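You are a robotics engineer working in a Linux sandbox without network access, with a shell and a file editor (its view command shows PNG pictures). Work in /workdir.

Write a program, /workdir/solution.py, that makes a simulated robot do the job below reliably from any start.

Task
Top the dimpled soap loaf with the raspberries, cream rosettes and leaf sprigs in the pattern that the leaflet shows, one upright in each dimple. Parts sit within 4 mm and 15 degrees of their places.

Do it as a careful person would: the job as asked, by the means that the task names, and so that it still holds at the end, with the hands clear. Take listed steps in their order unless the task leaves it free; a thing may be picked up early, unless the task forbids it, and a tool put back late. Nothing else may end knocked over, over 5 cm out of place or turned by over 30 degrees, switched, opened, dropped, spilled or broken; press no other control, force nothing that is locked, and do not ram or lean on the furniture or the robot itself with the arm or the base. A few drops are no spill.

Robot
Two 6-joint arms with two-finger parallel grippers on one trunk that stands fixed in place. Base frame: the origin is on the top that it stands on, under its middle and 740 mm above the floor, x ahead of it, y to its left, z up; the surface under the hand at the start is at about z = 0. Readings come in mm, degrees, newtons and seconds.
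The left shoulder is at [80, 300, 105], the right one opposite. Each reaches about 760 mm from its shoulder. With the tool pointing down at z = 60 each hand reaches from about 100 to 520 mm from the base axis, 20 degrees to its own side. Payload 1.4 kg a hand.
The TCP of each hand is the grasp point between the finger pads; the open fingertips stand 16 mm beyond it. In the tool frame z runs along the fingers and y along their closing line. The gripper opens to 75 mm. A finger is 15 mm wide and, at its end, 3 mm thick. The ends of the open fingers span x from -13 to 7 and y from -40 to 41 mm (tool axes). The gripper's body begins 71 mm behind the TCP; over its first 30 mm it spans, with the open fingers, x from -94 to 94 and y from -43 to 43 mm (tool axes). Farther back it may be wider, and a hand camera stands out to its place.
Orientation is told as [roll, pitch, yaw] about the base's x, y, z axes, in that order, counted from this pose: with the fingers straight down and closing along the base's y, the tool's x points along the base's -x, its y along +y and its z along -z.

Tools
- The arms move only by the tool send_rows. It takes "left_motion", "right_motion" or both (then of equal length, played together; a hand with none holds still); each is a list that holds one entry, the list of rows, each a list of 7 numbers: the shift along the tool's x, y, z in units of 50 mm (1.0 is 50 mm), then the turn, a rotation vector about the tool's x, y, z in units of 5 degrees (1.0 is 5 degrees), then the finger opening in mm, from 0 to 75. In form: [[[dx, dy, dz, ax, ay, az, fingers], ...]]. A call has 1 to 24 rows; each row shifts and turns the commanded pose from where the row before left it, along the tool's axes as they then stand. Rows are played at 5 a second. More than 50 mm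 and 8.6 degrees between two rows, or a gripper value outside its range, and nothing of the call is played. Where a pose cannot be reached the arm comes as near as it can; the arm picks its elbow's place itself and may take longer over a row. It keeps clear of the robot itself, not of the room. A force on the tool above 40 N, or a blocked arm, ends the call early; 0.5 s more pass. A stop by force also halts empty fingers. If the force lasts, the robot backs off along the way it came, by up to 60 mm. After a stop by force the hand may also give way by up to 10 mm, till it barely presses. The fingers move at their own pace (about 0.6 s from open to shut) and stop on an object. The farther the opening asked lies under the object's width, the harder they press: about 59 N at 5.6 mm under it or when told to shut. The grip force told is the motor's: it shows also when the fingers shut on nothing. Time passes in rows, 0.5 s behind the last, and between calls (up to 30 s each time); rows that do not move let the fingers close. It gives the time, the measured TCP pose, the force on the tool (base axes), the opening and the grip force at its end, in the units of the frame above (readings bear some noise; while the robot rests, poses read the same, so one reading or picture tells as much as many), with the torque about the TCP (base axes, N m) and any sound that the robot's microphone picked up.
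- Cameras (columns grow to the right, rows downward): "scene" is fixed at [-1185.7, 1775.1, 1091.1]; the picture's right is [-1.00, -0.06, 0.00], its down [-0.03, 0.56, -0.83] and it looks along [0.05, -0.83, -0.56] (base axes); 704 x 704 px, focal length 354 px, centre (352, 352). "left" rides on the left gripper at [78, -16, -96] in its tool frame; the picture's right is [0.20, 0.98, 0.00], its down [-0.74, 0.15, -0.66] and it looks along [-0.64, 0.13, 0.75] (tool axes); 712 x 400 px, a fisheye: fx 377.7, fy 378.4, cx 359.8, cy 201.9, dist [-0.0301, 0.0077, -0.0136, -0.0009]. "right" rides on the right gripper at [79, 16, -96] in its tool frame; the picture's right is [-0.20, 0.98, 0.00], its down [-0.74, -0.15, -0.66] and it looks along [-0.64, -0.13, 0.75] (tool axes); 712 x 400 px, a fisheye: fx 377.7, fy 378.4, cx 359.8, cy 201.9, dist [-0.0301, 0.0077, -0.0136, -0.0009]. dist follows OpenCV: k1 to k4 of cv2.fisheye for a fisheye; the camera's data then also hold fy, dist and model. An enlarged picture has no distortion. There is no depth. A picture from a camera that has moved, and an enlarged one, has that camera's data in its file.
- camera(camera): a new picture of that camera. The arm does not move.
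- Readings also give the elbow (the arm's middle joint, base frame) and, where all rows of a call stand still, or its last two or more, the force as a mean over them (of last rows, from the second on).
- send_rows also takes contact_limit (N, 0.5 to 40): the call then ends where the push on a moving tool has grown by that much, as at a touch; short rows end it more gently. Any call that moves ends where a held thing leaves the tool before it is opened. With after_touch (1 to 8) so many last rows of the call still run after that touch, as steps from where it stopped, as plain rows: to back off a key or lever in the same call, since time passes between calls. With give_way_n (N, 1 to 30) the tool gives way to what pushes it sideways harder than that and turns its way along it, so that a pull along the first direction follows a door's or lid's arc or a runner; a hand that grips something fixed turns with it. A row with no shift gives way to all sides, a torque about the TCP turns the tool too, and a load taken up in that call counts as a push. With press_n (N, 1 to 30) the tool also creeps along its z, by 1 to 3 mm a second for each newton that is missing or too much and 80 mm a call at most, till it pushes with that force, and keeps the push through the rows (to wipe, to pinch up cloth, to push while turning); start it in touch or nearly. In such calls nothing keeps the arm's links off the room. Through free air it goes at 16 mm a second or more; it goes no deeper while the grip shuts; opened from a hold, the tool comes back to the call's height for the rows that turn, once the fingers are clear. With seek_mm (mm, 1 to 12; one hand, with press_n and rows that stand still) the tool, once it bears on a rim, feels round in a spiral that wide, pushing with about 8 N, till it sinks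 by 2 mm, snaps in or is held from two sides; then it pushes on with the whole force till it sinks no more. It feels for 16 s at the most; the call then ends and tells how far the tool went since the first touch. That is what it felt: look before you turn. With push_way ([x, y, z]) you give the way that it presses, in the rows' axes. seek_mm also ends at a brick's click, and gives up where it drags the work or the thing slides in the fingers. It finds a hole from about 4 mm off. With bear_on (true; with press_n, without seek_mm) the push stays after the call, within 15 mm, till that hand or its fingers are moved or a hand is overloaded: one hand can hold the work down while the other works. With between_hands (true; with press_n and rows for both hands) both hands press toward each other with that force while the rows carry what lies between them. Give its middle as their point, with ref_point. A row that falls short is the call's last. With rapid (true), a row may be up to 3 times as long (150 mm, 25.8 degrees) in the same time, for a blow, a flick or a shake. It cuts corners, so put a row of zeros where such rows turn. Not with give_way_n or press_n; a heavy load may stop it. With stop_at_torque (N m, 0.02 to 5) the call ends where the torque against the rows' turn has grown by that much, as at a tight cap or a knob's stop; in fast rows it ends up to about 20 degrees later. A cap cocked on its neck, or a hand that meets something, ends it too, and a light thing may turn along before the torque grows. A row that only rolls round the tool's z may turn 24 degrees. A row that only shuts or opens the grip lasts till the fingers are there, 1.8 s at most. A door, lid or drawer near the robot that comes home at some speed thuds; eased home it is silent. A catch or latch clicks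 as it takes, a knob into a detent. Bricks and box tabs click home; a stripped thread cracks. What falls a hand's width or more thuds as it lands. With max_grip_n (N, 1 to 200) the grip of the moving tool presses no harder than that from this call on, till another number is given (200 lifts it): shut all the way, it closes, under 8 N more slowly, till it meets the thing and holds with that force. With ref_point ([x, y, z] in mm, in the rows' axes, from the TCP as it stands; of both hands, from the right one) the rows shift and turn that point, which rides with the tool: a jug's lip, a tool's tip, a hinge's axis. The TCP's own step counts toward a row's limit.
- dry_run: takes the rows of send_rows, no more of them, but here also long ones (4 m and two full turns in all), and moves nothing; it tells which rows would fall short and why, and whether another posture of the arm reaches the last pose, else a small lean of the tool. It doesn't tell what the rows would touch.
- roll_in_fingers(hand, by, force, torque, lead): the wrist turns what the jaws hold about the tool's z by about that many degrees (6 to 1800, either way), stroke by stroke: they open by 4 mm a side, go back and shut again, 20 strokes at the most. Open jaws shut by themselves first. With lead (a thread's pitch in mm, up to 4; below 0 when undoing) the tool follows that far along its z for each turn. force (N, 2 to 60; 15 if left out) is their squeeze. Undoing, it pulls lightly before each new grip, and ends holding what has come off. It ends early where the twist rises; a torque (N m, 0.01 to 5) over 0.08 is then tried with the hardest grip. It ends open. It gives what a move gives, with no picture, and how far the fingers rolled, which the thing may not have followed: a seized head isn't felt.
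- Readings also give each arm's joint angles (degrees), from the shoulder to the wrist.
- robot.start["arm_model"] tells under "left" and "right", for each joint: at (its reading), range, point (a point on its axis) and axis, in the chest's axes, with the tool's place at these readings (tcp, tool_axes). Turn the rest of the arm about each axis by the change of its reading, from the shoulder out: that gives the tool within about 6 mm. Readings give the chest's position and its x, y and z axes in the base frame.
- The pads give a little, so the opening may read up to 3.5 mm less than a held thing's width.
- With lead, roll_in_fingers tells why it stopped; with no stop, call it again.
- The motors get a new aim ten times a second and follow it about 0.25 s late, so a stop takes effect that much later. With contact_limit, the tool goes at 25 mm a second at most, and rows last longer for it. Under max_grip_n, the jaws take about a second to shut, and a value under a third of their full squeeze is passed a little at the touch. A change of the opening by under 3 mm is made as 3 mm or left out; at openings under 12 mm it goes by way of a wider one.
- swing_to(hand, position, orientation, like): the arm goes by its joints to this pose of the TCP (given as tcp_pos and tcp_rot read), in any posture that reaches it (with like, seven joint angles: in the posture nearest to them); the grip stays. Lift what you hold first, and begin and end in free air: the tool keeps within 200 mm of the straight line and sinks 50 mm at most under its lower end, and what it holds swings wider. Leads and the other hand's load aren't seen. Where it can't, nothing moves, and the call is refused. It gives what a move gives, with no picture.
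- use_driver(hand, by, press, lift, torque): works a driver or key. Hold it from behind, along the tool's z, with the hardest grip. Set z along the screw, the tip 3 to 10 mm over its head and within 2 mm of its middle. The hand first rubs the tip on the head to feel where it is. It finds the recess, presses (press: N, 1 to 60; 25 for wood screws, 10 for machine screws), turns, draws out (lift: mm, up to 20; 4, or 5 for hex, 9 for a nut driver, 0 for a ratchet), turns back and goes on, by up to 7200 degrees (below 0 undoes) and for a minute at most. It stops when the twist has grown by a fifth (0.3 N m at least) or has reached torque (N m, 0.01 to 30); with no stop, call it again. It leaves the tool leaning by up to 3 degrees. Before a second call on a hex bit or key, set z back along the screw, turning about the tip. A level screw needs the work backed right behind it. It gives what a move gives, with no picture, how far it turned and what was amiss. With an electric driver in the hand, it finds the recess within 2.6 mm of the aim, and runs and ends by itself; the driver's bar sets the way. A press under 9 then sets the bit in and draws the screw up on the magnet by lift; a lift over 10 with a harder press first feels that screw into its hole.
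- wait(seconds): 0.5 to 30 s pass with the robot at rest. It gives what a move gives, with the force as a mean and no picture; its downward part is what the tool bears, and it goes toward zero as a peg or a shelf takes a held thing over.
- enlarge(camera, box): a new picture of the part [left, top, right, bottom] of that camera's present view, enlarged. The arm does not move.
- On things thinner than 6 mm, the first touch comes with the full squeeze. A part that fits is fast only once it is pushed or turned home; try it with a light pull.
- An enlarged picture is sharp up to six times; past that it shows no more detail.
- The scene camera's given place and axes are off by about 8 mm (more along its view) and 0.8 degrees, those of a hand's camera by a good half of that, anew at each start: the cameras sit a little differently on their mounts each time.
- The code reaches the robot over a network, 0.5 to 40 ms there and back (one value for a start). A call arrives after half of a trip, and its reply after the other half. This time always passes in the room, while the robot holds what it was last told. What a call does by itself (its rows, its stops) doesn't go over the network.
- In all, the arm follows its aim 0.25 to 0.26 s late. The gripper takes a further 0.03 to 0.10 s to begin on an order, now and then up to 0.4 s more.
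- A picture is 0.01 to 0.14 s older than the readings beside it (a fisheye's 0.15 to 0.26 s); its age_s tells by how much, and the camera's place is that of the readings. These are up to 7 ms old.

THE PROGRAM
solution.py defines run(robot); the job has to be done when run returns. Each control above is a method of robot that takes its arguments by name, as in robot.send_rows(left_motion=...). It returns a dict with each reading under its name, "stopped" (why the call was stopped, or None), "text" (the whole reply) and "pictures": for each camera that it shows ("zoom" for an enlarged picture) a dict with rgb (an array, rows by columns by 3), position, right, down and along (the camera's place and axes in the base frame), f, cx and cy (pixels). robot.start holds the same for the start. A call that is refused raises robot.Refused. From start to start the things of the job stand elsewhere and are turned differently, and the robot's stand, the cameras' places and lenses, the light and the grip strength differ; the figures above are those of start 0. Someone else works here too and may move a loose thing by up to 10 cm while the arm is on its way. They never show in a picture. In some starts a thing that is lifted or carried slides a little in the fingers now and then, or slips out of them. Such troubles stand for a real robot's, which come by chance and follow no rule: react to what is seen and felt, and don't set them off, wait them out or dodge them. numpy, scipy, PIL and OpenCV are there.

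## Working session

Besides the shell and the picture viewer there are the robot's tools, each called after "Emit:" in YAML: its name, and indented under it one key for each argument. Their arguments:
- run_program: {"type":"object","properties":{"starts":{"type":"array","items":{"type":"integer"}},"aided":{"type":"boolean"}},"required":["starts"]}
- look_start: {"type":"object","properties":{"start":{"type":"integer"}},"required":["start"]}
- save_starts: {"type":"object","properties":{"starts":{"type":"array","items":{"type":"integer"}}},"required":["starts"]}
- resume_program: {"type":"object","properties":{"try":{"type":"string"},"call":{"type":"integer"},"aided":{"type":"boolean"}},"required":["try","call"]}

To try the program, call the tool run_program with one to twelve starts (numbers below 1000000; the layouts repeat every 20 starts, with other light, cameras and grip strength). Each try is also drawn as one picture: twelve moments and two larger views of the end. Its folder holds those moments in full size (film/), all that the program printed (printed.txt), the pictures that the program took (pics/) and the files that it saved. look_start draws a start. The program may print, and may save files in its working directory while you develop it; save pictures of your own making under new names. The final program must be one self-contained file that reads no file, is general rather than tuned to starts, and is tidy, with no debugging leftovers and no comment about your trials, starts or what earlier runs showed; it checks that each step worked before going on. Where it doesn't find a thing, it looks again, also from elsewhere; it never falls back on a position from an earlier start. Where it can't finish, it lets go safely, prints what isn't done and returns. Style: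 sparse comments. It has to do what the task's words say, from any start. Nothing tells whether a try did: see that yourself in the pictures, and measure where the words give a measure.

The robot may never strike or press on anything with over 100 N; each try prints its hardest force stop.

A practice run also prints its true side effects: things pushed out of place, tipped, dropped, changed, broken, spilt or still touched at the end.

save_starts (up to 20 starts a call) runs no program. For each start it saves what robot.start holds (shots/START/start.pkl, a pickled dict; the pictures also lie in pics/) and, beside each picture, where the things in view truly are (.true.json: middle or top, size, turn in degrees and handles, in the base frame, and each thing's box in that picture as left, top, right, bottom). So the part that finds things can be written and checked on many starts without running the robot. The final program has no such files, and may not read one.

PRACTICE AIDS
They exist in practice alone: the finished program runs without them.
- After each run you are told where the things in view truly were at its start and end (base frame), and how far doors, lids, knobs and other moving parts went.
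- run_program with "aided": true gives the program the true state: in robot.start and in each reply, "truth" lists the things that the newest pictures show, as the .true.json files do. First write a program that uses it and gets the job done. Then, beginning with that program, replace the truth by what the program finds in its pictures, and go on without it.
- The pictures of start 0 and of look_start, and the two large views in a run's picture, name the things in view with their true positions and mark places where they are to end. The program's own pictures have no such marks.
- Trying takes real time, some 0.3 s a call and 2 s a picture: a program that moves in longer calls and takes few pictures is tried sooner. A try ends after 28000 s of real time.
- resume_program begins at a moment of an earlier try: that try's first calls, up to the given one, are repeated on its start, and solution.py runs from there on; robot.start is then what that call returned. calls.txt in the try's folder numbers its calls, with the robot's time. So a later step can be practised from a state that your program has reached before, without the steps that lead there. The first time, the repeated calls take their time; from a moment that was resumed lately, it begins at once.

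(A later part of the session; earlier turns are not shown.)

```bash
cd /workdir/dev; cat p6_hand.py p8_plan.py
```

```text
# ---------------------------------------------------------------- moving a hand

FRICTION = np.array([0.15, 0.25, 0.25, 0.2, 0.22, 0.15]) * DEG
GRIP_N = 4


class Mishap(Exception):
    """A step did not go as planned; the job looks again and goes on."""


def eased(length):
    """Fractions of a way that is so many full rows long, with a soft start and a softer end."""
    n = 2
    while True:
        k = np.arange(n)
        speed = np.minimum(np.minimum((k + 1) / 2.5, ((n - k) / 4) ** 1.7), 1)
        if speed.sum() >= length:
            return np.cumsum(speed) / speed.sum()
        n += 1


class Hand:
    def __init__(self, robot, side, pair):
        self.robot, self.side, self.pair = robot, side, pair
        self.sign = 1 if side == "left" else -1
        self.chain = Chain(robot.start, side)
        self.errors, self.tip, self.sightings = USUAL_ERRORS, np.eye(4), 0
        self.play, self.bias = np.zeros(6), np.zeros(6)
        self.read(robot.start)
        self.command, self.opening = self.q, min(self.width, 75)
        self.camera = Camera(robot.start["pictures"][side], self.chain.fk(self.q))
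        self.home = self.chain.ik(grasp_pose(self.chain.base + (150, 100 * self.sign, 145), 25 * DEG * self.sign, 14 * DEG))
        self.ready, self.held = False, None

    def read(self, reply):
        R = Rotation.from_euler("xyz", reply[self.side + "_tcp_rot"], degrees=True).as_matrix()
        self.q = self.chain.ik(pose(R, reply[self.side + "_tcp_pos"]) @ DOWN @ TIP)
        self.width = reply[self.side + "_grip_width"]

    def offset(self, q, play=0):
        """True joint angles less their readings."""
        return self.errors[0] + self.errors[1] * self.chain.gravity(q) + self.errors[2] * play

    @property
    def angles(self):
        return self.q + self.offset(self.q, self.play)

    @property
    def pose(self):
        return self.chain.fk(self.angles) @ self.tip

    def angles_for(self, T):
        return self.chain.ik(T @ inv(self.tip))

    def slack(self, angles):
        return self.chain.slack(angles - self.offset(self.q))

    def send(self, path, **options):
        """Plays commanded joint angles, a row for each."""
        poses = self.chain.fk(np.r_[[self.command], path]) @ inv(TIP)
        steps = untwist(inv(poses[:-1]) @ poses[1:]) / np.repeat([50, 5 * DEG], 3)
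        rows = np.c_[steps, np.full(len(steps), self.opening)].tolist()
        for i in range(0, len(rows), 24):
            before = self.q
            try:
                reply = self.robot.send_rows(**{self.side + "_motion": [rows[i:i + 24]]}, **options)
            except self.robot.Refused as refusal:
                raise Mishap(f"a move of the {self.side} hand was refused: {refusal}")
            for hand in self.pair:
                hand.read(reply)
            self.play = np.clip(self.play + (self.q - before) / (0.15 * DEG), -1, 1)
            self.command = path[min(i + 24, len(rows)) - 1]
            if reply["stopped"]:
                for hand in self.pair:
                    hand.command = hand.q
                raise Mishap(f"the {self.side} hand was stopped: {reply['stopped']}")
            if "out of reach" in reply["text"]:
                self.command = self.q
                raise Mishap(f"the {self.side} arm can't follow its path")

    def move(self, *goals, pace=40, learn=0.3):
        """Goes to true joint angles by the joints, or to a true pose in a straight line.

        The command leads each joint by its friction and by what it has lately fallen short.
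        """
        path, command, angles, play, sure = [], self.command, self.angles, self.play, np.zeros(6)
        for goal in goals:
            there = self.angles_for(goal) if goal.ndim == 2 else goal
            if self.slack(there) < -4:
                raise Mishap(f"a pose is out of the {self.side} arm's reach")
            step, angles = there - angles, there
            way = np.sign(step) * (np.abs(step) > 0.06 * DEG)
            play = np.where(way, way, play)
            sure = np.where(np.abs(step) > 0.6 * DEG, way, sure)
            target = there - self.offset(there - self.offset(there), play)
            start, command = command, target + FRICTION * way - self.bias
            fine = np.linspace(start, command, 41)
            if goal.ndim == 2:
                poses = self.chain.fk(fine)
                poses[:, :3, 3] = np.linspace(poses[0, :3, 3], poses[-1, :3, 3], 41)
                fine = self.chain.ik(poses)
            poses = self.chain.fk(fine) @ inv(TIP)
            steps = untwist(inv(poses[:-1]) @ poses[1:])
            size = np.maximum.reduce([norm(steps[:, :3]), norm(steps[:, 3:]) * 310, np.abs(np.diff(fine, axis=0)).max(1) * 280])
            run = np.r_[0, np.cumsum(size + 1e-9)]
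            path += list(np.transpose([np.interp(eased(run[-1] / pace) * run[-1], run, column) for column in fine.T]))
        self.send(np.array(path))
        self.play = np.where(sure, sure, self.play)
        miss = untwist(inv(self.chain.fk(target)) @ self.chain.fk(self.q))
        if norm(miss[:3]) > 14 or norm(miss[3:]) > 4 * DEG:
            self.command = self.q if goals[-1].ndim == 1 else self.command
            raise Mishap(f"the {self.side} arm fell short")
        self.bias -= learn * np.clip(target - self.q, -0.5 * DEG, 0.5 * DEG)

    def reach(self, T, across, height=1.5, tries=4):
        """Goes straight to a pose, and again till it is within these distances of it."""
        for _ in range(tries):
            self.move(T, pace=15, learn=0.4)
            miss = (self.pose - T)[:3, 3]
            if norm(miss[:2]) < across and abs(miss[2]) < height:
                return

    def grip(self, opening):
        self.opening = float(opening)
        self.send(np.tile(self.command, (5, 1)), max_grip_n=GRIP_N)

    def look(self):
        rgb = self.robot.camera(camera=self.side)["pictures"][self.side]["rgb"]
        return Picture(self.camera, rgb, self.width, self.pose)

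    def balls(self, angles):
        """Spheres round the hand and the arm: centres and radii. The hand's come first."""
        F = self.chain.frames(angles)
        hand = np.array([(x, y, -99, r) for x, r in ((-74, 33), (-42, 28), (-10, 28)) for y in (-24, 24)]
                        + [(86, -16 * self.sign, -119, 26), (40, -8 * self.sign, -130, 16), (-44, 0, -135, 42)])
        P, T = F[..., :3, 3], F[..., 6, :, :] @ self.tip
        centres = [hand[:, :3] @ np.swapaxes(T[..., :3, :3], -1, -2) + T[..., None, :3, 3],
                   P[..., 4:5, :] + 45 * F[..., 3:4, :3, 0], P[..., 4:5, :]]
        centres += [P[..., j:j + 1, :] + np.linspace(0, 0.8, 5)[:, None] * (P[..., j - 1:j, :] - P[..., j:j + 1, :]) for j in (3, 2)]
        return np.concatenate(centres + [P[..., 1:2, :]], -2), np.r_[hand[:, 3], 46, 42, [44] * 10, 55]


# ---------------------------------------------------------------- what stands on the table

class Part:
    """A topping at pose T. A suspect one may lie on its side or be gone; examining it tells."""

    def __init__(self, kind, T, suspect=False, dimple=None):
        self.kind, self.T, self.suspect, self.dimple, self.examined = kind, T, suspect, dimple, 0

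    @property
    def middle(self):
        return apply(self.T, 10 * UP)

    @property
    def on_loaf(self):
        return self.T[2, 3] > 60

    def body(self):
        return apply(self.T, (SHAPES[self.kind] - 9 * UP) * 1.12 + 9 * UP)


def box_gap(X, half, top):
    out = np.concatenate([np.abs(X[..., :2]) - half, X[..., 2:] - top], -1)
    return norm(np.maximum(out, 0)) + np.minimum(out.max(-1), 0)


class Scene:
    def __init__(self, hands):
        self.hands = hands
        self.loaf, self.card = Loaf(), Landmark()
        self.trays = [Tray((85, 85), (0.01, 0.03)), Tray((85, 105), (-0.16, -0.08))]
        self.pattern, self.topped, self.loose = None, set(), []

    def seat(self, dimple):
        return self.loaf.T @ shift(*DIMPLES[dimple] - DIMPLE_DEPTH * UP)

    def seated(self):
        return [Part(self.pattern[i], self.seat(i), dimple=i) for i in sorted(self.topped)]

    def parts(self):
        return self.loose + self.seated()

    def floor(self, X):
        """The height on which a part stands that has its middle over X."""
        if self.loaf.under(X):
            off = norm((apply(inv(self.loaf.T), X) - DIMPLES)[:, :2]).min()
            return np.interp(off, (2, 7), (SOAP_Z - DIMPLE_DEPTH, SOAP_Z))
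        return TRAY_Z if any(tray.under(X) for tray in self.trays) else 0.0

    def fixed_gap(self, X, sink=0):
        """Distance from the robot's feet and mast, the trays' rims, the mould, the leaflet and the wall.

        The table and the soap count as lower by sink.
        """
        gaps = [X[..., 2] - TRAY_Z + sink, norm(X[..., :2]) - 50]
        gaps += [box_gap(X - hand.chain.base, half, top) for hand in self.hands for half, top in (((42, 105), 25), ((45, 45), 80))]
        for tray in (tray for tray in self.trays if not tray.lost):
            L = apply(inv(tray.T), X)
            gaps.append(np.maximum(box_gap(L, tray.half, TRAY_RIM_Z - 2), (tray.half - 6 - np.abs(L[..., :2])).min(-1)))
        if self.loaf.lost:
            gaps.append(X[..., 2] - 110)
        else:
            L = apply(inv(self.loaf.T), X)
            cavity = (INNER - np.abs(L[..., :2])).min(-1)
            gaps += [box_gap(L, OUTER, SOAP_Z - sink), np.maximum(box_gap(L, OUTER, RIM_Z), cavity)]
            gaps.append(np.maximum(norm(np.abs(L[..., :2]) - STARS[3, :2]) - 10, L[..., 2] - 88))
        if self.card.lost:
            gaps += [365 - X[..., 0], np.maximum(535 - np.abs(X[..., :2]) @ (0.72, 0.69), 250 - X[..., 2])]
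        else:
            C = apply(inv(self.card.T), X)
            face = C[..., 2] * np.cos(CARD_SLOPE) - C[..., 1] * np.sin(CARD_SLOPE)
            gaps.append(np.maximum(box_gap(C - (0, 95, 0), (215, 100), 265), face) - 10)
            gaps += [200 - C[..., 1], np.maximum(130 - C[..., 1], 285 - C[..., 2])]
        return np.minimum.reduce(gaps)

    def part_gap(self, X, skip=None):
        gap = np.full(X.shape[:-1], 99.0)
        low, high = X.reshape(-1, 3).min(0) - 40, X.reshape(-1, 3).max(0) + 40
        for part in self.parts():
            if np.all((low < part.middle) & (part.middle < high)) and (skip is None or norm(part.middle - skip) > 12):
                d = X - part.middle
                size = 10.5 if upright(part.T) else 14
                gap = np.minimum(gap, np.maximum(norm(d[..., :2]) - size, d[..., 2] + 10 - HEIGHTS[part.kind]))
        return gap

    def gap(self, hand, angles, opening=None, skip=None, fine=False):
        """The least room round the arm in each posture.

        A fine check is for work close to a surface, with the other arm at home.
        """
        centres, radii = hand.balls(angles)
        heights = -np.r_[0:33:4, 38:93:6] if fine else FINGER[:, 0]
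        corners = finger_corners(hand.opening if opening is None else opening, heights)
        points = np.r_[corners.reshape(-1, 3), corners[:, 0].mean(1), corners[:, :, ::3].mean(2).reshape(-1, 3)]
        if hand.held is not None and not fine:
            points = np.r_[points, apply(hand.held.T, SHAPES[hand.held.kind][::5])]
        T = hand.chain.fk(angles) @ hand.tip
        X = np.concatenate([points @ np.swapaxes(T[..., :3, :3], -1, -2) + T[..., None, :3, 3], centres[..., :-4, :]], -2)
        r = np.r_[np.clip(-points[:, 2] / 8 - 3, 0, 4), radii[:-4]]
        gaps = [(np.minimum(self.fixed_gap(X, 8 * fine), self.part_gap(X, skip)) - r).min(-1)]
        other, = (h for h in self.hands if h is not hand)
        posture = other.home if fine else other.angles
        mine = np.concatenate([centres, T[..., None, :3, 3] - 30 * T[..., None, :3, 2]], -2), np.r_[radii, 45]
        theirs = np.r_[other.balls(posture)[0], apply(other.chain.fk(posture), [-30 * UP])], mine[1] + 15
        own = (X[..., :len(points) + 9, :], r[:len(points) + 9]), (centres[..., -5:, :], radii[-5:] - 10)
        for (A, a), (B, b) in own, (mine, theirs):
            gaps.append((norm(A[..., None, :] - B[..., None, :, :]) - a[:, None] - b).min((-1, -2)))
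        return np.minimum.reduce(gaps)

    def robot_bodies(self, hand):
        """Convex bodies round the robot and round what the hand holds, but not round that hand."""
        out = [grid((-45, 45), (-45, 45), (0, 60))] + [h.chain.base + grid((-42, 42), (-105, 105), (0, 25)) for h in self.hands]
        cube = grid((-0.8, 0.8), (-0.8, 0.8), (-0.8, 0.8))
        for h in self.hands:
            centres, radii = h.balls(h.angles)
            out += [c + r * cube for c, r in list(zip(centres, radii))[-6 if h is hand else 0:]]
        if hand.held is not None:
            out.append(Part(hand.held.kind, hand.pose @ hand.held.T).body())
        return out

    def tall_bodies(self):
        """Convex bodies round the leaflet, the loaf and the parts on it."""
        out = [] if self.card.lost else [apply(self.card.T, CARD)]
        return out if self.loaf.lost else out + [self.loaf.body()] + [part.body() for part in self.parts() if part.on_loaf]


# ---------------------------------------------------------------- planning

GRASP_Z, WAIST_Z = (4.3, 5.3, 6.3), (7, 4.5, 8)
TILTS, STEEP_TILTS = np.array([-20, -10, 0, 10, 20, 28]) * DEG, np.array([-36, -31, -26, 34, 38, 42]) * DEG
TURNS = np.arange(-110, 111, 5) * DEG
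LEAN = 10 * DEG
NO_WAY = -50

Step = namedtuple("Step", "hand part grasp grip goal")


def grip_with(kind, tilt):
    """A part's pose in a hand that holds it at this tilt."""
    return inv(grasp_pose((GRASP_Z[kind] + 2.5 * abs(np.sin(tilt))) * UP, 0, tilt))


def leaned(grip, lean):
    """What stands upright in the hand when a part at this grip leans ahead by this angle."""
    return pose(turn(1, -lean)[:3, :3] @ grip[:3, :3], grip[:3, 3])


def heading(T):
    return unit(-T[:3, 0] * (1, 1, 0))


def opening_for(part):
    return OPEN if upright(part.T) else AJAR


def best(ways):
    """Of (merit, way) pairs the best way, or None if none is possible."""
    return max([(NO_WAY, None), *ways], key=lambda way: way[0])[1]


class Planner(Watcher):
    def __init__(self, robot):
        super().__init__(robot)
        self.failed, self.redone = [], Counter()

    def site(self, goal):
        """A goal is a dimple's number or the pose of a clearing."""
        return self.scene.seat(goal) if isinstance(goal, int) else goal

    def rate(self, hand, poses, middle, opening=OPEN):
        """The merit of each of these poses of the hand at a part with this middle."""
        merits, foot = np.full(len(poses), 2.0 * NO_WAY), middle - 10 * UP
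        angles = hand.angles_for(np.array([raised(poses, dz) for dz in (0, 12, 40, max(45, 90 - foot[2]))]))
        slack = hand.slack(angles[:3]).min(0)
        reached = slack > 2
        if not reached.any():
            return merits
        G, angles = poses[reached], angles[:, reached]
        low = hand.slack(angles[3]) < 1
        angles[3, low] = angles[2, low]
        room = self.scene.gap(hand, angles, opening, middle, fine=True).min(0)
        eyes = (raised(G, 20) @ hand.camera.mount)[:, :3, 3]
        sight = foot + np.arange(15, 130, 8)[:, None, None] * unit(eyes - foot)
        past_parts, past_rest = self.scene.part_gap(sight, middle).min(0), self.scene.fixed_gap(sight + 6 * UP).min(0)
        view = 0.2 * np.minimum(np.minimum(past_parts, past_rest), 8) + 0.7 * np.clip(past_rest - 6, -15, 0)
        stretch = 0.02 * max(norm(foot - hand.chain.base) - 350, 0)
        merit = np.minimum(room, 4) + view + 0.3 * np.minimum(slack[reached], 8) - 2 * low - stretch
        for F in self.failed:
            merit -= 3 * ((norm((G - F)[:, :3, 3]) < 12) & (norm((G - F)[:, :3, 1]) < 0.5))
        merits[reached] = np.where(room < 0, 2 * NO_WAY, merit)
        return merits

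    def hold(self, hand, part, grip, lift=0):
        """The merit and the pose of the best way to hold a part where it is, so that it sits at grip in the hand."""
        foot = part.middle + (lift - 10) * UP
        out = foot - hand.chain.base
        G = shift(*foot) @ turn(2, np.arctan2(out[1], out[0]) + TURNS - np.arctan2(*heading(inv(grip))[1::-1])) @ inv(grip)
        merits = self.rate(hand, G, foot + 10 * UP, opening_for(part)) - 1.2 * np.abs(TURNS)
        if not upright(part.T):
            merits -= 6 * np.abs(G[:, :3, 1] @ part.T[:3, 2])
        return merits.max(), G[merits.argmax()]

    def setting(self, hand, goal, grip):
        """The merit, the hand's pose and the part's lean of the best way to set down a part that sits at grip.

        A part enters a dimple leaning; one that was picked up lying is let go as near upright as the hand allows.
        """
        if isinstance(goal, int):
            leans, steepest = {LEAN: 0, -LEAN: 0.7}, np.cos(33 * DEG)
        else:
            steepest = np.cos(43 * DEG)
            leans = {0: 0} if -grip[2, 2] > steepest else {lean * DEG: abs(lean) / 5 - 5 for lean in (25, 30, 35, -25, -30, -35)}
        ways = [(2 * NO_WAY, None, 0)]
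        for lean, cost in leans.items():
            if -leaned(grip, lean)[2, 2] > steepest:
                merit, G = self.hold(hand, Part(None, self.site(goal)), leaned(grip, lean), 13 * abs(np.sin(lean)))
                ways.append((merit - cost, G, lean))
        return max(ways, key=lambda way: way[0])

    def plan(self, parts, goal, tilts=TILTS):
        """The best step that takes one of the parts to a goal with one hand, or None."""
        ways, most, step = [], NO_WAY, None
        for hand, tilt in product(self.hands, tilts):
            grip = grip_with(parts[0].kind, tilt)
            merit = self.setting(hand, goal, grip)[0] - 0.1 * abs(tilt / DEG - 2)
            if merit > NO_WAY:
                ways.append((merit, hand, grip))
        for (k, part), (merit, hand, grip) in product(enumerate(parts), ways):
            if merit + 8 - k > most:
                taking, grasp = self.hold(hand, part, grip)
                if merit + taking - k > most:
                    most, step = merit + taking - k, Step(hand, part, grasp, grip, goal)
        return step

    def righting_grasps(self, part):
        """Merit, hand and pose of each grasp on a lying part that slants enough to stand it up afterwards."""
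        yaws, tilts = np.arctan2(*part.T[1::-1, 2]) + np.pi * np.array([0, 0, 1, 1]), np.array([-34, -28, 34, 40]) * DEG
        G = grasp_pose(apply(part.T, WAIST_Z[part.kind] * UP), yaws, tilts) @ shift(0, 0, 4)
        return [(merit, hand, grasp) for hand in self.hands
                for merit, grasp in zip(self.rate(hand, G, part.middle, AJAR), G) if merit > NO_WAY]

    def plan_righting(self, part):
        """A step that stands a lying part up on a clearing, or else lays it down where that can be done."""
        goals, grasps = self.clearings(part.middle), self.righting_grasps(part)
        for goal in goals:
            steps = [(merit, Step(hand, part, grasp, inv(grasp) @ part.T, goal)) for merit, hand, grasp in grasps]
            if step := best((merit + self.setting(step.hand, goal, step.grip)[0], step) for merit, step in steps):
                return step
        for step in filter(None, (self.plan([part], goal) for goal in goals[::2])):
            laid = self.setting(step.hand, step.goal, step.grip)[1] @ inv(step.grasp) @ part.T
            if self.righting_grasps(Part(part.kind, laid)):
                return step
        return None

    def vacant(self, but=None):
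        scene = self.scene
        others = [p.middle for p in scene.parts() if p is not but]
        return [i for i in range(len(DIMPLES)) if all(norm(scene.seat(i)[:3, 3] + 10 * UP - p) > 23 for p in others)]

    def clearings(self, near):
        """Free places, first those near a point and those on a tray, whose outline guides the hand."""
        scene = self.scene
        spots = grid(np.arange(130, 451, 40), np.arange(-380, 381, 40), [0])
        free = (scene.fixed_gap(spots + 70 * UP) > 58) & (scene.part_gap(spots + 10 * UP) > 39)
        for tray in (tray for tray in scene.trays if not tray.lost):
            outside = box_gap(apply(inv(tray.T), spots), tray.half, 99)
            free &= np.abs(outside) > 30
            spots[outside < 0, 2] = TRAY_Z
        return [shift(*spot) for spot in sorted(spots[free], key=lambda spot: norm(spot - near) - 200 * (spot[2] > 0))]

    def rescues(self, stray):
        """Steps that deal with a stray part on the loaf, or else make room round it.

        One that may stand crooked goes by way of level ground, where it settles upright.
        """
        scene, clearings = self.scene, self.clearings(stray.middle)[:24]
        if upright(stray.T):
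            goals = sorted((i for i in self.vacant(stray) if scene.pattern[i] == stray.kind),
                           key=lambda i: norm(scene.seat(i)[:3, 3] - stray.middle))
            yield from (self.plan([stray], goal) for goal in (clearings + goals if stray.examined else goals + clearings))
        else:
            yield self.plan_righting(stray)
        for part in sorted(scene.seated(), key=lambda p: norm(p.middle - stray.middle)):
            if norm(part.middle - stray.middle) < 48 and self.redone[part.dimple] < 2:
                yield from (self.plan([part], goal) for goal in clearings)

    def steps(self):
        """The steps that might come next, by urgency; those that can't be done are None.

        Stray parts on the loaf come first, then the low kinds before the tall ones.
        A dimple beyond a hand's reach is served by way of another place.
        """
        scene = self.scene
        for part in scene.loose:
            if part.on_loaf:
                yield from self.rescues(part)
        for kind in (RASPBERRY, ROSETTE, LEAF):
            parts = sorted((p for p in scene.loose if p.kind == kind), key=lambda p: min(norm(p.middle - h.chain.base) for h in self.hands))
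            standing = [p for p in parts if upright(p.T)]
            goals = [i for i in self.vacant() if scene.pattern[i] == kind and standing]
            for goal in sorted(goals, key=lambda i: -norm(scene.seat(i)[:3, 3] - standing[-1].middle)):
                yield self.plan(standing, goal)
                for via in sorted(self.vacant(), key=lambda i: abs(scene.seat(i)[1, 3]))[:3] + self.clearings((200, 0, 0))[:24]:
                    if self.plan([Part(kind, self.site(via))], goal):
                        yield self.plan(standing, via)
            for part in (p for p in parts if not p.on_loaf):
                if part not in standing:
                    yield self.plan_righting(part)
                if scene.fixed_gap(part.middle + 60 * UP) < 55:
                    yield from (self.plan([part], goal, STEEP_TILTS) for goal in self.clearings(part.middle)[:24:2])

    def choose(self):
        return next(filter(None, self.steps()), None)
```

```bash
cd /workdir/dev; cat p9_job.py; cat a7.py; cat a6.py
```

```text
# ---------------------------------------------------------------- the job

# By kind: what a seated part's height, tilt and offset seem to add up to,
# and by how much its outline fits better as standing than as lying.
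USUAL_MISFIT = 1.6, 1.0, 0.6
STANDING_LEAD = -0.04, 0.02, 0.06


class Job(Planner):
    def __init__(self, robot):
        super().__init__(robot)
        self.passed, self.taken, self.stalls = set(), None, 0

    def disturb(self, X):
        """What is near the fingers' work has to be inspected anew."""
        self.passed = {i for i in self.passed if norm(self.scene.seat(i)[:3, 3] - X) > 55}

    def unseat(self, part):
        self.redone[part.dimple] += 1
        self.scene.topped.remove(part.dimple)
        self.scene.loose.append(part)
        part.dimple = None

    def approach(self, hand, part, grasp):
        """Brings the open fingers down to just above a part, following where it is seen. Returns the grasp there."""
        scene, kind, planned, opening = self.scene, part.kind, part.middle, opening_for(part)
        self.employ(hand)
        hand.opening = hand.opening if self.rise(hand) else opening
        self.travel(hand, self.above(hand, grasp))
        if hand.opening != opening:
            hand.grip(opening)
        for height, allowed, least in ((36, 2.7, 0), (24, 1.3, (0.8, 0.45, 0)[min(part.examined, 2)])):
            picture = self.look(hand, planned)
            self.note_parts(hand, picture)
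            T, share = self.locate(picture, part)
            if share > 0.55:
                part.T = T
            if part not in scene.loose or part.kind != kind or norm(part.middle - planned) > 12 or share < least:
                part.suspect = share < least
                raise Mishap(f"a {NAMES[kind]} doesn't look as expected")
            G = shift(*(part.middle - planned)) @ grasp
            if scene.gap(hand, hand.angles_for(np.array([G, raised(G, 20)])), opening, part.middle, fine=True).min() < -1.5:
                raise Mishap(f"there is no room round a {NAMES[kind]}")
            hand.reach(raised(G, height), allowed, 3, 3)
        return G

    def pick(self, hand, part, grasp, grip):
        if part.dimple is not None:
            self.unseat(part)
        self.failed.append(grasp)
        G, standing, middle = self.approach(hand, part, grasp), upright(part.T), part.middle
        self.disturb(middle)
        part.suspect = True
        for attempt in range(3):
            if attempt:
                hand.grip(OPEN)
            self.taken = shift(*(part.middle - middle)) @ G
            hand.reach(self.taken, 1.3, 1.0, 3)
            hand.grip(0)
            if not 12 < hand.width < (30 if part.examined else 22):
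                raise Mishap(f"the fingers missed a {NAMES[part.kind]}")
            if not standing:
                break
            self.measure_grip(hand, part)
            grip = inv(hand.pose) @ part.T
            if (hand.pose - G)[2, 3] < 2 and abs((part.middle - hand.pose[:3, 3]) @ heading(G)) < 4.5:
                break
        self.failed.pop()
        self.scene.loose.remove(part)
        hand.held = Part(part.kind, grip, not standing)
        hand.move(raised(hand.pose, 28), pace=15)

    def measure_grip(self, hand, part):
        """Sees where the closing fingers have pushed a part to, while it is still on its floor."""
        grip = inv(hand.pose) @ part.T
        grip[1, 3] = 0
        picture = self.look(hand, part.middle)
        part.T = shift(*(hand.pose @ grip)[:2, 3], part.T[2, 3]) @ turn(2, stand_of(hand.pose)[2])
        guesses = [shift(*x * heading(hand.pose)) @ part.T for x in (-5, 0, 5)]
        fit = best_fit([self.view(picture, part.middle)], part.kind, guesses, (3, 0.2, 0.01), (0.05, 0, 0.05))
        if fit is not None and fit.score() > 0.33:
            part.T = fit.T

    def check_grip(self, hand, picture):
        """Sees whether the held part has slid between the fingers."""
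        held, ahead = hand.held, heading(picture.hand)
        T = picture.hand @ held.T
        guesses = [shift(*way) @ T for way in (0 * UP, -3 * UP, -6 * UP, 3 * ahead, 6 * ahead)]
        fit = best_fit([(picture, picture.free())], held.kind, guesses, (0.3, 0.3, 0.3), (0, 0.08, 0.1, 0.08, 0.1))
        if fit is not None and norm((fit.T - T)[:3, 3]) > 1.5:
            held.T = inv(picture.hand) @ fit.T

    def carry(self, hand, goal):
        """Brings the held part over its goal, or else over another free place.

        Returns that place, the part's pose relative to it, and its lean.
        """
        scene, held = self.scene, hand.held
        for _ in range(5):
            self.find_loaf()
            dimples = [] if held.suspect else sorted(self.vacant(), key=lambda i: scene.pattern[i] != held.kind)
            for goal in [goal] * (goal is not None) + dimples + self.clearings(hand.pose[:3, 3]):
                merit, G, lean = self.setting(hand, goal, held.T)
                if merit > NO_WAY:
                    break
            else:
                raise Mishap(f"there is no place for a {NAMES[held.kind]}")
            stand, turned = scene.loaf.stand, inv(self.site(goal)) @ G @ held.T
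            self.employ(hand)
            self.failed.append(G)
            self.travel(hand, self.above(hand, G))
            picture = self.look(hand, G[:3, 3])
            if hand.width < 12:
                raise Mishap(f"a {NAMES[held.kind]} slipped out")
            scene.loaf.lost = isinstance(goal, int) and scene.loaf not in picture.shows
            if not scene.loaf.lost and scene.loaf.stand == stand:
                self.failed.pop()
                return goal, turned, lean
        raise Mishap("the loaf can't be made out from above the dimple")

    def lower(self, hand, G, lean):
        """Dips the lowest edge of the leaning part into a dimple and brings it to the wall, so that the rest can follow.

        Returns whether the hand got down all the way.
        """
        way = np.sign(lean) * heading(G)
        hand.reach(shift(*5.2 * UP - 2.3 * way) @ G, 0.8, 1.3, 5)
        hand.move(shift(*1.5 * UP - 1.3 * way) @ G, pace=8, learn=0)
        hand.reach(shift(*2.7 * way) @ G, 1.2, 1.0, 2)
        return (hand.pose - G)[2, 3] < 1.8

    def place(self, hand, goal):
        scene, held = self.scene, hand.held
        goal, turned, lean = self.carry(hand, goal)
        stand, in_dimple = scene.loaf.stand, isinstance(goal, int)
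        for _ in range(2):
            hand.reach(raised(self.site(goal) @ turned @ inv(held.T), 12), 1.5, 2, 2)
            picture = self.look(hand, self.site(goal)[:3, 3])
            if scene.loaf.stand != stand:
                raise Mishap("the loaf has moved")
            if not held.suspect:
                self.check_grip(hand, picture)
            part = Part(held.kind, self.site(goal), held.suspect)
            self.disturb(part.middle)
            G = part.T @ turned @ inv(held.T)
            if not in_dimple:
                hand.reach(G, 2, 1, 3)
                break
            if self.lower(hand, G, lean):
                break
        hand.grip(hand.width + (14 if held.suspect else 7))
        hand.held = None
        if in_dimple and scene.pattern[goal] == part.kind:
            scene.topped.add(goal)
        else:
            scene.loose.append(part)
        hand.move(raised(hand.pose, 32), pace=15)
        if self.locate(self.look(hand, part.middle), part)[1] < 0.55:
            if part in scene.loose:
                part.suspect = True
            else:
                self.inspect([goal])

    def misfit(self, pictures, part):
        """By how much a part's height, tilt and offset from its seat exceed the usual in these pictures."""
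        views = [self.view(picture, part.middle) for picture in pictures if norm(picture.eye[:3, 3] - part.middle) < 260]
        fit = fit_part(views, part.kind, part.T, (3, 3, 2), 0.2, (4, 3, 2.5, 2.5, 2.5))
        if fit is None or fit.share() < 0.7:
            return np.inf
        lying = best_fit(views, part.kind, attitudes(part.middle, SOAP_Z - 2, 12)[1:], (4, 4, 3), 0)
        if lying is not None and fit.score() - lying.score() < STANDING_LEAD[part.kind]:
            return np.inf
        off = apply(fit.T, 10 * UP) - part.middle
        return off[2] + 0.07 * norm(fit.T[:2, 2]) / DEG + 0.5 * norm(off[:2]) - USUAL_MISFIT[part.kind]

    def picture_dimples(self, dimples):
        """Pictures of these dimples from several sides, set by where they show the loaf."""
        loaf, wanted, views = self.scene.loaf, np.ones(len(dimples)), []
        near = np.exp(-(norm(DIMPLES[dimples, None] - DIMPLES[dimples]) / 60) ** 2)
        for k in range(14):
            spots = apply(loaf.T, DIMPLES[dimples])
            _, picture = self.survey(spots, wanted, 170, side_view(k), variety=0.4, at=spots[np.argmax(near @ wanted)])
            if loaf in picture.shows:
                views.append((picture, inv(loaf.T) @ picture.hand))
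            if len(views) > 3 and wanted.max() < 0.01:
                break
        if len(views) < 2:
            loaf.lost = True
            raise Mishap("the loaf can't be inspected")
        for picture, seen_from in views:
            picture.put(loaf.T @ seen_from)
        return [picture for picture, _ in views]

    def inspect(self, dimples):
        """Compares the parts in these dimples with the others.

        One that stands out gets a look of its own, and counts as loose again if it still does.
        """
        pictures = self.picture_dimples(dimples)
        misfits = {part.dimple: self.misfit(pictures, part) for part in self.scene.seated()}
        common = np.median([0, 0] + [misfit for misfit in misfits.values() if misfit < 3])
        for i in dimples:
            if misfits[i] - common < 1.2:
                self.passed.add(i)
            elif len(dimples) > 1:
                self.inspect([i])
            elif self.redone[i] < 3:
                self.unseat(Part(self.scene.pattern[i], self.scene.seat(i), True, i))
            else:
                print(f"the {NAMES[self.scene.pattern[i]]} in dimple {i + 1} may not sit right")
                self.passed.add(i)

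    def recover(self):
        """After a mishap: notes where a part was lost or missed, and opens empty fingers."""
        self.wary = True
        for hand in self.hands:
            if hand.held is not None:
                hand.grip(0)
            if hand.opening == 0 and (hand.held is None or hand.width < 12):
                hand.held = None
                self.note_loss(hand.pose[:3, 3])
                self.passed.clear()
                hand.grip(max(hand.width + 5, OPEN))

    def prepare(self):
        """Makes sure that the cameras and arms are measured, and the loaf and the pattern known."""
        for hand in self.hands:
            if not hand.ready:
                self.get_ready(hand)
        self.find_loaf()
        for hand in self.hands:
            self.calibrate(hand)
        self.find_leaflet()

    def advance(self):
        """Does the next thing that is needed; False once there is none."""
        scene, step = self.scene, None
        for hand in self.hands:
            if hand.held is not None:
                self.place(hand, None)
        self.prepare()
        if len(scene.topped) < len(DIMPLES):
            self.find_trays()
            self.examine_suspects()
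            if not self.searched:
                self.find_parts(6, self.loss)
                self.searched = True
            step = self.choose()
        if step is None and self.missing():
            self.find_parts(8)
            self.find_parts(4, self.loss)
            step = self.choose()
        if step is not None:
            self.pick(*step[:4])
            self.place(step.hand, step.goal)
            self.stalls = 0
        elif scene.topped - self.passed:
            self.inspect(sorted(scene.topped - self.passed))
        elif len(scene.topped) < len(DIMPLES) and self.stalls < 3:
            self.stalls += 1
            for part in scene.loose:
                part.suspect = True
            raise Mishap("no part can be brought to its dimple")
        else:
            return False
        return True

    def finish(self):
        """Puts back what a hand still holds, parks the arms and tells what isn't done."""
        scene = self.scene
        for hand in self.hands:
            if hand.held is not None:
                with suppress(Mishap):
                    hand.move(*self.rise(hand), hand.angles_for(self.above(hand, self.taken)), self.taken, pace=20)
                with suppress(Mishap):
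                    hand.held = None
                    hand.grip(OPEN)
                    hand.move(raised(hand.pose, 32), pace=15)
        for hand in self.hands:
            with suppress(Mishap):
                self.park(hand)
        for state, dimples in ("topped", set(range(len(DIMPLES))) - scene.topped), ("inspected", scene.topped - self.passed):
            if dimples:
                print(f"Not {state}: dimples", ", ".join(str(i + 1) for i in sorted(dimples)))

    def work(self):
        for hand in self.hands:
            with suppress(Mishap):
                self.draw_back(hand)
        mishaps = 0
        for _ in range(90):
            try:
                if mishaps:
                    self.recover()
                if not self.advance():
                    break
                mishaps = 0
            except Mishap as mishap:
                print(mishap)
                mishaps += 1
                if mishaps == 8:
                    break
        self.finish()


def run(robot):
    Job(robot).work()
"""all calls that fell short, and the postures that did not"""
from lib import *
import sys,re,pickle
S=build(); bad=[]; good=[]
for path in runs('01[3-9]*','02*'):
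    if not os.path.exists(path+'/log.pkl'): continue
    L=load(path+'/log.pkl'); n=0; start=unpack(L[0][2]); C={s:S.Chain(start,s) for s in('left','right')}
    T={s:start_pose(S,start,s)@S.inv(S.TIP) for s in C}; ev=[]
    for t,kw,r in L:
        if t not in('note','start'): n+=1
        if t=='send_rows':
            side=[k for k in kw if 'motion' in k][0][:-7]; Q=[]
            for row in kw[side+'_motion'][0]:
                T[side]=T[side]@S.twist(np.array(row[:6])*np.repeat([50,5*S.DEG],3)); Q.append(T[side]@S.TIP)
            Q=C[side].ik(np.array(Q)); q=C[side].ik(start_pose(S,r,side))
            m=re.search(r'out of reach.*\(row (\d+): (.*)\)',r['text'])
            if m:
                ev.append(n); bad.append((path[-11:],n,side,Q[int(m[1])-1],q,m[2]))
                if len(ev)==1: print({k:v for k,v in r.items() if 'left' not in k and 'right' not in k and k not in('text','truth','pictures') and 'chest' not in k})
            elif not ev and not r['stopped']: good.append((path[-11:],side,Q,r[side+"_grip_width"]))
            if r['stopped'] or m:
                for s in C if r['stopped'] else [side]: T[s]=start_pose(S,r,s)@S.inv(S.TIP)
            if ev and path.endswith('018_start33') and n<612 or path.endswith('018_start33') and n>632: print('    ',n,(q-Q[-1])/S.DEG)
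for b in bad: print(b[0],b[1],b[2][0],b[3]/S.DEG,b[4]/S.DEG,b[5])
pickle.dump((bad,good),open('/tmp/short.pkl','wb'))
"""command against reading, joint by joint: a6.py RUN from to"""
from lib import *
import sys,re
S=build()
def odd(text): return [l for l in text.split('\n') if not re.match(r'(time_s|left_|right_|chest|truth|\w+ joints allow|head pan)',l)]
run,lo,hi=sys.argv[1],int(sys.argv[2]),int(sys.argv[3])
L=load('../runs/'+run+'/log.pkl'); n=0; start=unpack(L[0][2]); C={s:S.Chain(start,s) for s in('left','right')}
T={s:start_pose(S,start,s)@S.inv(S.TIP) for s in C}
print(C['left'].limits.T/S.DEG)
for t,kw,r in L:
    if t not in('note','start'): n+=1
    if t=='send_rows':
        side=[k for k in kw if 'motion' in k][0][:-7]; Q=[]
        for row in kw[side+'_motion'][0]:
            T[side]=T[side]@S.twist(np.array(row[:6])*np.repeat([50,5*S.DEG],3)); Q.append(C[side].ik(T[side]@S.TIP))
        q=C[side].ik(start_pose(S,r,side)); Q=np.array(Q)
        if lo<=n<=hi: print(n,side[0],len(Q),'cmd',Q[-1]/S.DEG,'q-cmd',(q-Q[-1])/S.DEG,'slack %.1f'%C[side].slack(Q).min(),'t %.1f'%(r['time_s']-t0-0.2*len(Q)),*odd(r['text']))
        if r['stopped']:
            for s in C: T[s]=start_pose(S,r,s)@S.inv(S.TIP)
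    if t!='note' and 'time_s' in r: t0=r['time_s']
```

```bash
cd /workdir/dev; python a6.py ../runs/021_start86 660 680 2>&1 | cut -c1-330 | tail -30; python a6.py 021_start86 660 680 2>&1 | cut -c1-400 | tail -32
```

```text
[[-140.0  -88.0  -11.8  -74.2  -88.0 -118.0]
 [ 140.0  118.0  161.2  101.8   88.0  118.0]]
660 r 2 cmd [48.4 -1.4 97.4 83.7 -1.6 13.1] q-cmd [ 0.2  0.8 -1.0 -0.2 -0.2  0.6] slack 18.1 t 0.5
661 r 2 cmd [48.4 -1.5 97.4 83.8 -1.6 13.1] q-cmd [ 0.1  0.8 -0.9 -0.2 -0.2  0.5] slack 18.0 t 0.6
662 r 3 cmd [48.4 -1.6 98.4 82.5 -1.6 13.1] q-cmd [ 0.1  0.9 -1.3  0.7 -0.2  0.5] slack 18.6 t 0.5
663 r 2 cmd [48.8 -2.4 99.6 82.2 -1.6 13.5] q-cmd [-0.0  1.2 -1.5  0.8 -0.2  0.3] slack 19.5 t 0.5
664 r 2 cmd [48.7 -2.6 99.8 82.0 -1.6 13.5] q-cmd [ 0.1  1.2 -1.5  0.7 -0.1  0.3] slack 19.7 t 0.5
665 r 5 cmd [48.7 -2.6 99.8 82.0 -1.6 13.5] q-cmd [ 0.2  0.6 -0.8  0.3 -0.1  0.3] slack 19.8 t 0.8
666 r 6 cmd [48.7 -3.5 92.8 89.5 -1.6 13.3] q-cmd [ 0.1  0.9 -0.6 -0.1 -0.1  0.6] slack 12.3 t 0.5
668 r 16 cmd [-36.8 -24.2 101.4  87.8  -4.2  -8.5] q-cmd [ 0.5 -0.0 -0.1  0.5  0.1  0.7] slack 10.9 t 2.0
669 l 16 cmd [-46.9  39.5  43.9 101.8  18.0 -61.3] q-cmd [-0.1 -0.6  1.2 -5.1 -0.6 -0.3] slack -0.0 t 0.6
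670 l 20 cmd [ 32.2 -20.4  89.8  92.8  -2.2   8.3] q-cmd [-79.1  59.7 -45.3   4.0  19.8 -69.7] slack -5.0 t -1.9 left hand out of reach, approached as far as the arm can: row 1 (row 1: joint 4 at its end (1 is at the shoulder); short by 7.0 mm and 0.0 degrees)
671 l 7 cmd [ 34.3 -20.4  90.4  93.3  -5.4   9.5] q-cmd [-81.3  59.7 -46.1   3.5  23.3 -71.0] slack 4.8 t 0.8 left hand out of reach, approached as far as the arm can: row 1 (row 1: joint 4 at its end (1 is at the shoulder); short by 7.0 mm and 0.0 degrees)
672 l 20 cmd [ 104.9   38.1    0.0  105.8   43.6   55.6] q-cmd [-151.9    0.8   44.5   -9.1  -25.6 -117.2] slack -29.7 t -1.8 left hand out of reach, approached as far as the arm can: row 1 (row 1: joint 4 at its end (1 is at the shoulder); short by 6.0 mm and 0.0 degrees)
673 l 6 cmd [ 104.9   38.8    0.0  101.9   39.7   52.7] q-cmd [-151.9   -0.2   44.8   -5.1  -21.8 -114.2] slack -16.2 t 1.1 left hand out of reach, approached as far as the arm can: row 1 (row 1: joint 4 at its end (1 is at the shoulder); short by 6.0 mm and 0.0 degrees)
674 l 20 cmd [ 127.8   53.3    0.0   35.7   72.7    5.1] q-cmd [-174.7  -14.9   44.7   61.0  -54.8  -66.6] slack -16.2 t -1.9 left hand out of reach, approached as far as the arm can: row 1 (row 1: joint 4 at its end (1 is at the shoulder); short by 6.0 mm and 0.0 degrees)
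675 l 20 cmd [139.6  68.9   0.0 -48.5  51.3 -71.4] q-cmd [-186.4  -31.4   45.4  145.4  -33.4    9.6] slack -197.4 t -1.7 left hand out of reach, approached as far as the arm can: row 2 (row 2: joint 4 at its end (1 is at the shoulder); short by 6.0 mm and 0.0 degrees)
676 l 6 cmd [139.1  68.0   0.0 -38.5  51.3 -64.8] q-cmd [-185.9  -30.7   45.2  135.5  -33.3    3.1] slack -16.2 t 1.0 left hand out of reach, approached as far as the arm can: row 1 (row 1: joint 4 at its end (1 is at the shoulder); short by 6.0 mm and 0.0 degrees)
677 l 20 cmd [145.5  79.5   0.0 -54.8  17.4 -81.8] q-cmd [-192.0  -42.6   45.7  151.8    1.2   20.1] slack -16.2 t -3.3 left hand out of reach, approached as far as the arm can: row 1 (row 1: joint 4 at its end (1 is at the shoulder); short by 4.0 mm and 0.0 degrees)
[[-140.0  -88.0  -11.8  -74.2  -88.0 -118.0]
 [ 140.0  118.0  161.2  101.8   88.0  118.0]]
660 r 2 cmd [48.4 -1.4 97.4 83.7 -1.6 13.1] q-cmd [ 0.2  0.8 -1.0 -0.2 -0.2  0.6] slack 18.1 t 0.5
661 r 2 cmd [48.4 -1.5 97.4 83.8 -1.6 13.1] q-cmd [ 0.1  0.8 -0.9 -0.2 -0.2  0.5] slack 18.0 t 0.6
662 r 3 cmd [48.4 -1.6 98.4 82.5 -1.6 13.1] q-cmd [ 0.1  0.9 -1.3  0.7 -0.2  0.5] slack 18.6 t 0.5
663 r 2 cmd [48.8 -2.4 99.6 82.2 -1.6 13.5] q-cmd [-0.0  1.2 -1.5  0.8 -0.2  0.3] slack 19.5 t 0.5
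664 r 2 cmd [48.7 -2.6 99.8 82.0 -1.6 13.5] q-cmd [ 0.1  1.2 -1.5  0.7 -0.1  0.3] slack 19.7 t 0.5
665 r 5 cmd [48.7 -2.6 99.8 82.0 -1.6 13.5] q-cmd [ 0.2  0.6 -0.8  0.3 -0.1  0.3] slack 19.8 t 0.8
666 r 6 cmd [48.7 -3.5 92.8 89.5 -1.6 13.3] q-cmd [ 0.1  0.9 -0.6 -0.1 -0.1  0.6] slack 12.3 t 0.5
668 r 16 cmd [-36.8 -24.2 101.4  87.8  -4.2  -8.5] q-cmd [ 0.5 -0.0 -0.1  0.5  0.1  0.7] slack 10.9 t 2.0
669 l 16 cmd [-46.9  39.5  43.9 101.8  18.0 -61.3] q-cmd [-0.1 -0.6  1.2 -5.1 -0.6 -0.3] slack -0.0 t 0.6
670 l 20 cmd [ 32.2 -20.4  89.8  92.8  -2.2   8.3] q-cmd [-79.1  59.7 -45.3   4.0  19.8 -69.7] slack -5.0 t -1.9 left hand out of reach, approached as far as the arm can: row 1 (row 1: joint 4 at its end (1 is at the shoulder); short by 7.0 mm and 0.0 degrees)
671 l 7 cmd [ 34.3 -20.4  90.4  93.3  -5.4   9.5] q-cmd [-81.3  59.7 -46.1   3.5  23.3 -71.0] slack 4.8 t 0.8 left hand out of reach, approached as far as the arm can: row 1 (row 1: joint 4 at its end (1 is at the shoulder); short by 7.0 mm and 0.0 degrees)
672 l 20 cmd [ 104.9   38.1    0.0  105.8   43.6   55.6] q-cmd [-151.9    0.8   44.5   -9.1  -25.6 -117.2] slack -29.7 t -1.8 left hand out of reach, approached as far as the arm can: row 1 (row 1: joint 4 at its end (1 is at the shoulder); short by 6.0 mm and 0.0 degrees)
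673 l 6 cmd [ 104.9   38.8    0.0  101.9   39.7   52.7] q-cmd [-151.9   -0.2   44.8   -5.1  -21.8 -114.2] slack -16.2 t 1.1 left hand out of reach, approached as far as the arm can: row 1 (row 1: joint 4 at its end (1 is at the shoulder); short by 6.0 mm and 0.0 degrees)
674 l 20 cmd [ 127.8   53.3    0.0   35.7   72.7    5.1] q-cmd [-174.7  -14.9   44.7   61.0  -54.8  -66.6] slack -16.2 t -1.9 left hand out of reach, approached as far as the arm can: row 1 (row 1: joint 4 at its end (1 is at the shoulder); short by 6.0 mm and 0.0 degrees)
675 l 20 cmd [139.6  68.9   0.0 -48.5  51.3 -71.4] q-cmd [-186.4  -31.4   45.4  145.4  -33.4    9.6] slack -197.4 t -1.7 left hand out of reach, approached as far as the arm can: row 2 (row 2: joint 4 at its end (1 is at the shoulder); short by 6.0 mm and 0.0 degrees)
676 l 6 cmd [139.1  68.0   0.0 -38.5  51.3 -64.8] q-cmd [-185.9  -30.7   45.2  135.5  -33.3    3.1] slack -16.2 t 1.0 left hand out of reach, approached as far as the arm can: row 1 (row 1: joint 4 at its end (1 is at the shoulder); short by 6.0 mm and 0.0 degrees)
677 l 20 cmd [145.5  79.5   0.0 -54.8  17.4 -81.8] q-cmd [-192.0  -42.6   45.7  151.8    1.2   20.1] slack -16.2 t -3.3 left hand out of reach, approached as far as the arm can: row 1 (row 1: joint 4 at its end (1 is at the shoulder); short by 4.0 mm and 0.0 degrees)
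```

```bash
cd /workdir/dev; python a7.py 2>&1 | cut -c1-220 | tail -40
```

```text
{'stopped': None, 'time_s': 714.7}
{'stopped': None, 'time_s': 1000.0}
     597 [-0.5  0.3 -1.2 -1.2 -2.0  2.4]
     599 [ 0.5  0.1  0.1  0.4  0.0 -0.1]
     601 [ 0.5  0.0  0.6 -0.2  0.5  0.3]
     603 [ 0.2 -0.4  0.3 -0.2 -0.1 -0.5]
     605 [ 0.2 -0.3  0.4  0.5 -0.1 -0.2]
     606 [ 0.2 -0.1  0.6  0.3 -0.1  0.3]
     607 [ 0.2 -0.2  0.4  0.2 -0.2  0.1]
     609 [ 0.1 -0.3  0.5  0.1 -0.1 -0.1]
     610 [ 0.2  0.1  0.3  0.2 -0.1 -0.1]
     611 [ 0.0  0.7  0.3  0.0  0.0 -0.2]
     633 [  6.1 -10.0   0.8   1.5   2.0 -40.6]
     634 [14.8 -9.2 -0.6 -0.8  5.2 15.9]
     635 [-0.8  0.4 -0.4  0.2 -0.9 -0.4]
     636 [-0.6  0.1 -0.3 -0.5 -0.9 -0.0]
     637 [-1.0 -0.0  0.2  0.4 -0.6 -0.7]
     638 [-0.7  0.4  0.2 -0.9 -1.0 -1.1]
     639 [ 1.4 -5.3  2.4  1.3  2.1 24.7]
     640 [-0.4  0.3 -0.4 -1.1 -0.3  0.0]
     641 [-0.5  0.4 -0.4 -1.2 -0.1 -0.1]
     642 [ -0.9  -6.9   3.6  -1.3  -1.7 -16.3]
     643 [-0.9  0.7  0.1  0.3  0.1 -1.0]
{'stopped': None, 'time_s': 1183.5}
014_start13 407 r [ 79.6  57.8  19.4  75.4   8.2  22.1] [ 79.1  59.1  16.8  76.9   7.8  21.9] the arm would meet the other arm; short by 6.0 mm and 0.0 degrees
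018_start33 597 l [-15.3 -33.5 115.8  98.5  -0.3 -27.8] [-15.7 -33.3 114.7  97.5  -2.0 -25.7] the arm would meet the robot's body; short by 7.0 mm and 2.0 degrees
018_start33 632 l [-45.5 -36.3 117.2  96.2   3.2  60.6] [-49.2 -34.9 116.8  96.8   1.1  62.0] the arm would meet the robot's body; short by 3.0 mm and 6.0 degrees
018_start33 633 l [-71.3 -27.3 115.2 102.8 -10.2  69.3] [-69.5 -27.7 115.6 101.2  -8.7  67.6] joint 4 at its end (1 is at the shoulder); short by 2.0 mm and 3.0 degrees
018_start33 634 l [-82.4 -19.5 116.7 101.9 -13.2  53.3] [-79.1 -21.7 116.7 101.4 -12.3  57.0] joint 4 at its end (1 is at the shoulder); short by 3.0 mm and 2.0 degrees
018_start33 639 l [-51.6 -20.5 111.4 100.7  -2.8  44.2] [-52.2 -21.5 112.2 101.3  -2.7  47.0] the arm would meet the robot's body; short by 2.0 mm and 3.0 degrees
018_start33 642 l [-15.0 -14.5 109.7 102.7   6.7 -47.2] [-15.3 -15.6 110.6 101.7   6.4 -50.9] joint 4 at its end (1 is at the shoulder); short by 3.0 mm and 3.0 degrees
021_start86 670 l [-46.7  40.1  40.9 104.3  18.1 -61.2] [-46.9  39.3  44.5  96.7  17.6 -61.5] joint 4 at its end (1 is at the shoulder); short by 7.0 mm and 0.0 degrees
021_start86 671 l [-46.7  39.7  41.8  99.2  17.7 -61.4] [-47.0  39.3  44.3  96.8  17.8 -61.5] joint 4 at its end (1 is at the shoulder); short by 7.0 mm and 0.0 degrees
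021_start86 672 l [-46.8  39.6  41.9  99.0  18.0 -61.4] [-46.9  39.0  44.5  96.6  18.0 -61.5] joint 4 at its end (1 is at the shoulder); short by 6.0 mm and 0.0 degrees
021_start86 673 l [-46.7  39.3  42.2  98.7  18.1 -61.5] [-47.0  38.6  44.8  96.8  18.0 -61.5] joint 4 at its end (1 is at the shoulder); short by 6.0 mm and 0.0 degrees
021_start86 674 l [-46.8  38.9  42.7  98.6  18.1 -61.4] [-46.9  38.5  44.7  96.7  18.0 -61.5] joint 4 at its end (1 is at the shoulder); short by 6.0 mm and 0.0 degrees
021_start86 675 l [-46.6  39.0  41.4  99.7  18.2 -61.4] [-46.8  37.4  45.4  96.9  17.9 -61.8] joint 4 at its end (1 is at the shoulder); short by 6.0 mm and 0.0 degrees
021_start86 676 l [-46.6  37.8  43.2  98.9  18.0 -61.7] [-46.7  37.4  45.2  96.9  18.0 -61.7] joint 4 at its end (1 is at the shoulder); short by 6.0 mm and 0.0 degrees
021_start86 677 l [-46.5  37.7  43.2  98.7  18.1 -61.6] [-46.5  36.9  45.7  96.9  18.5 -61.7] joint 4 at its end (1 is at the shoulder); short by 4.0 mm and 0.0 degrees
```

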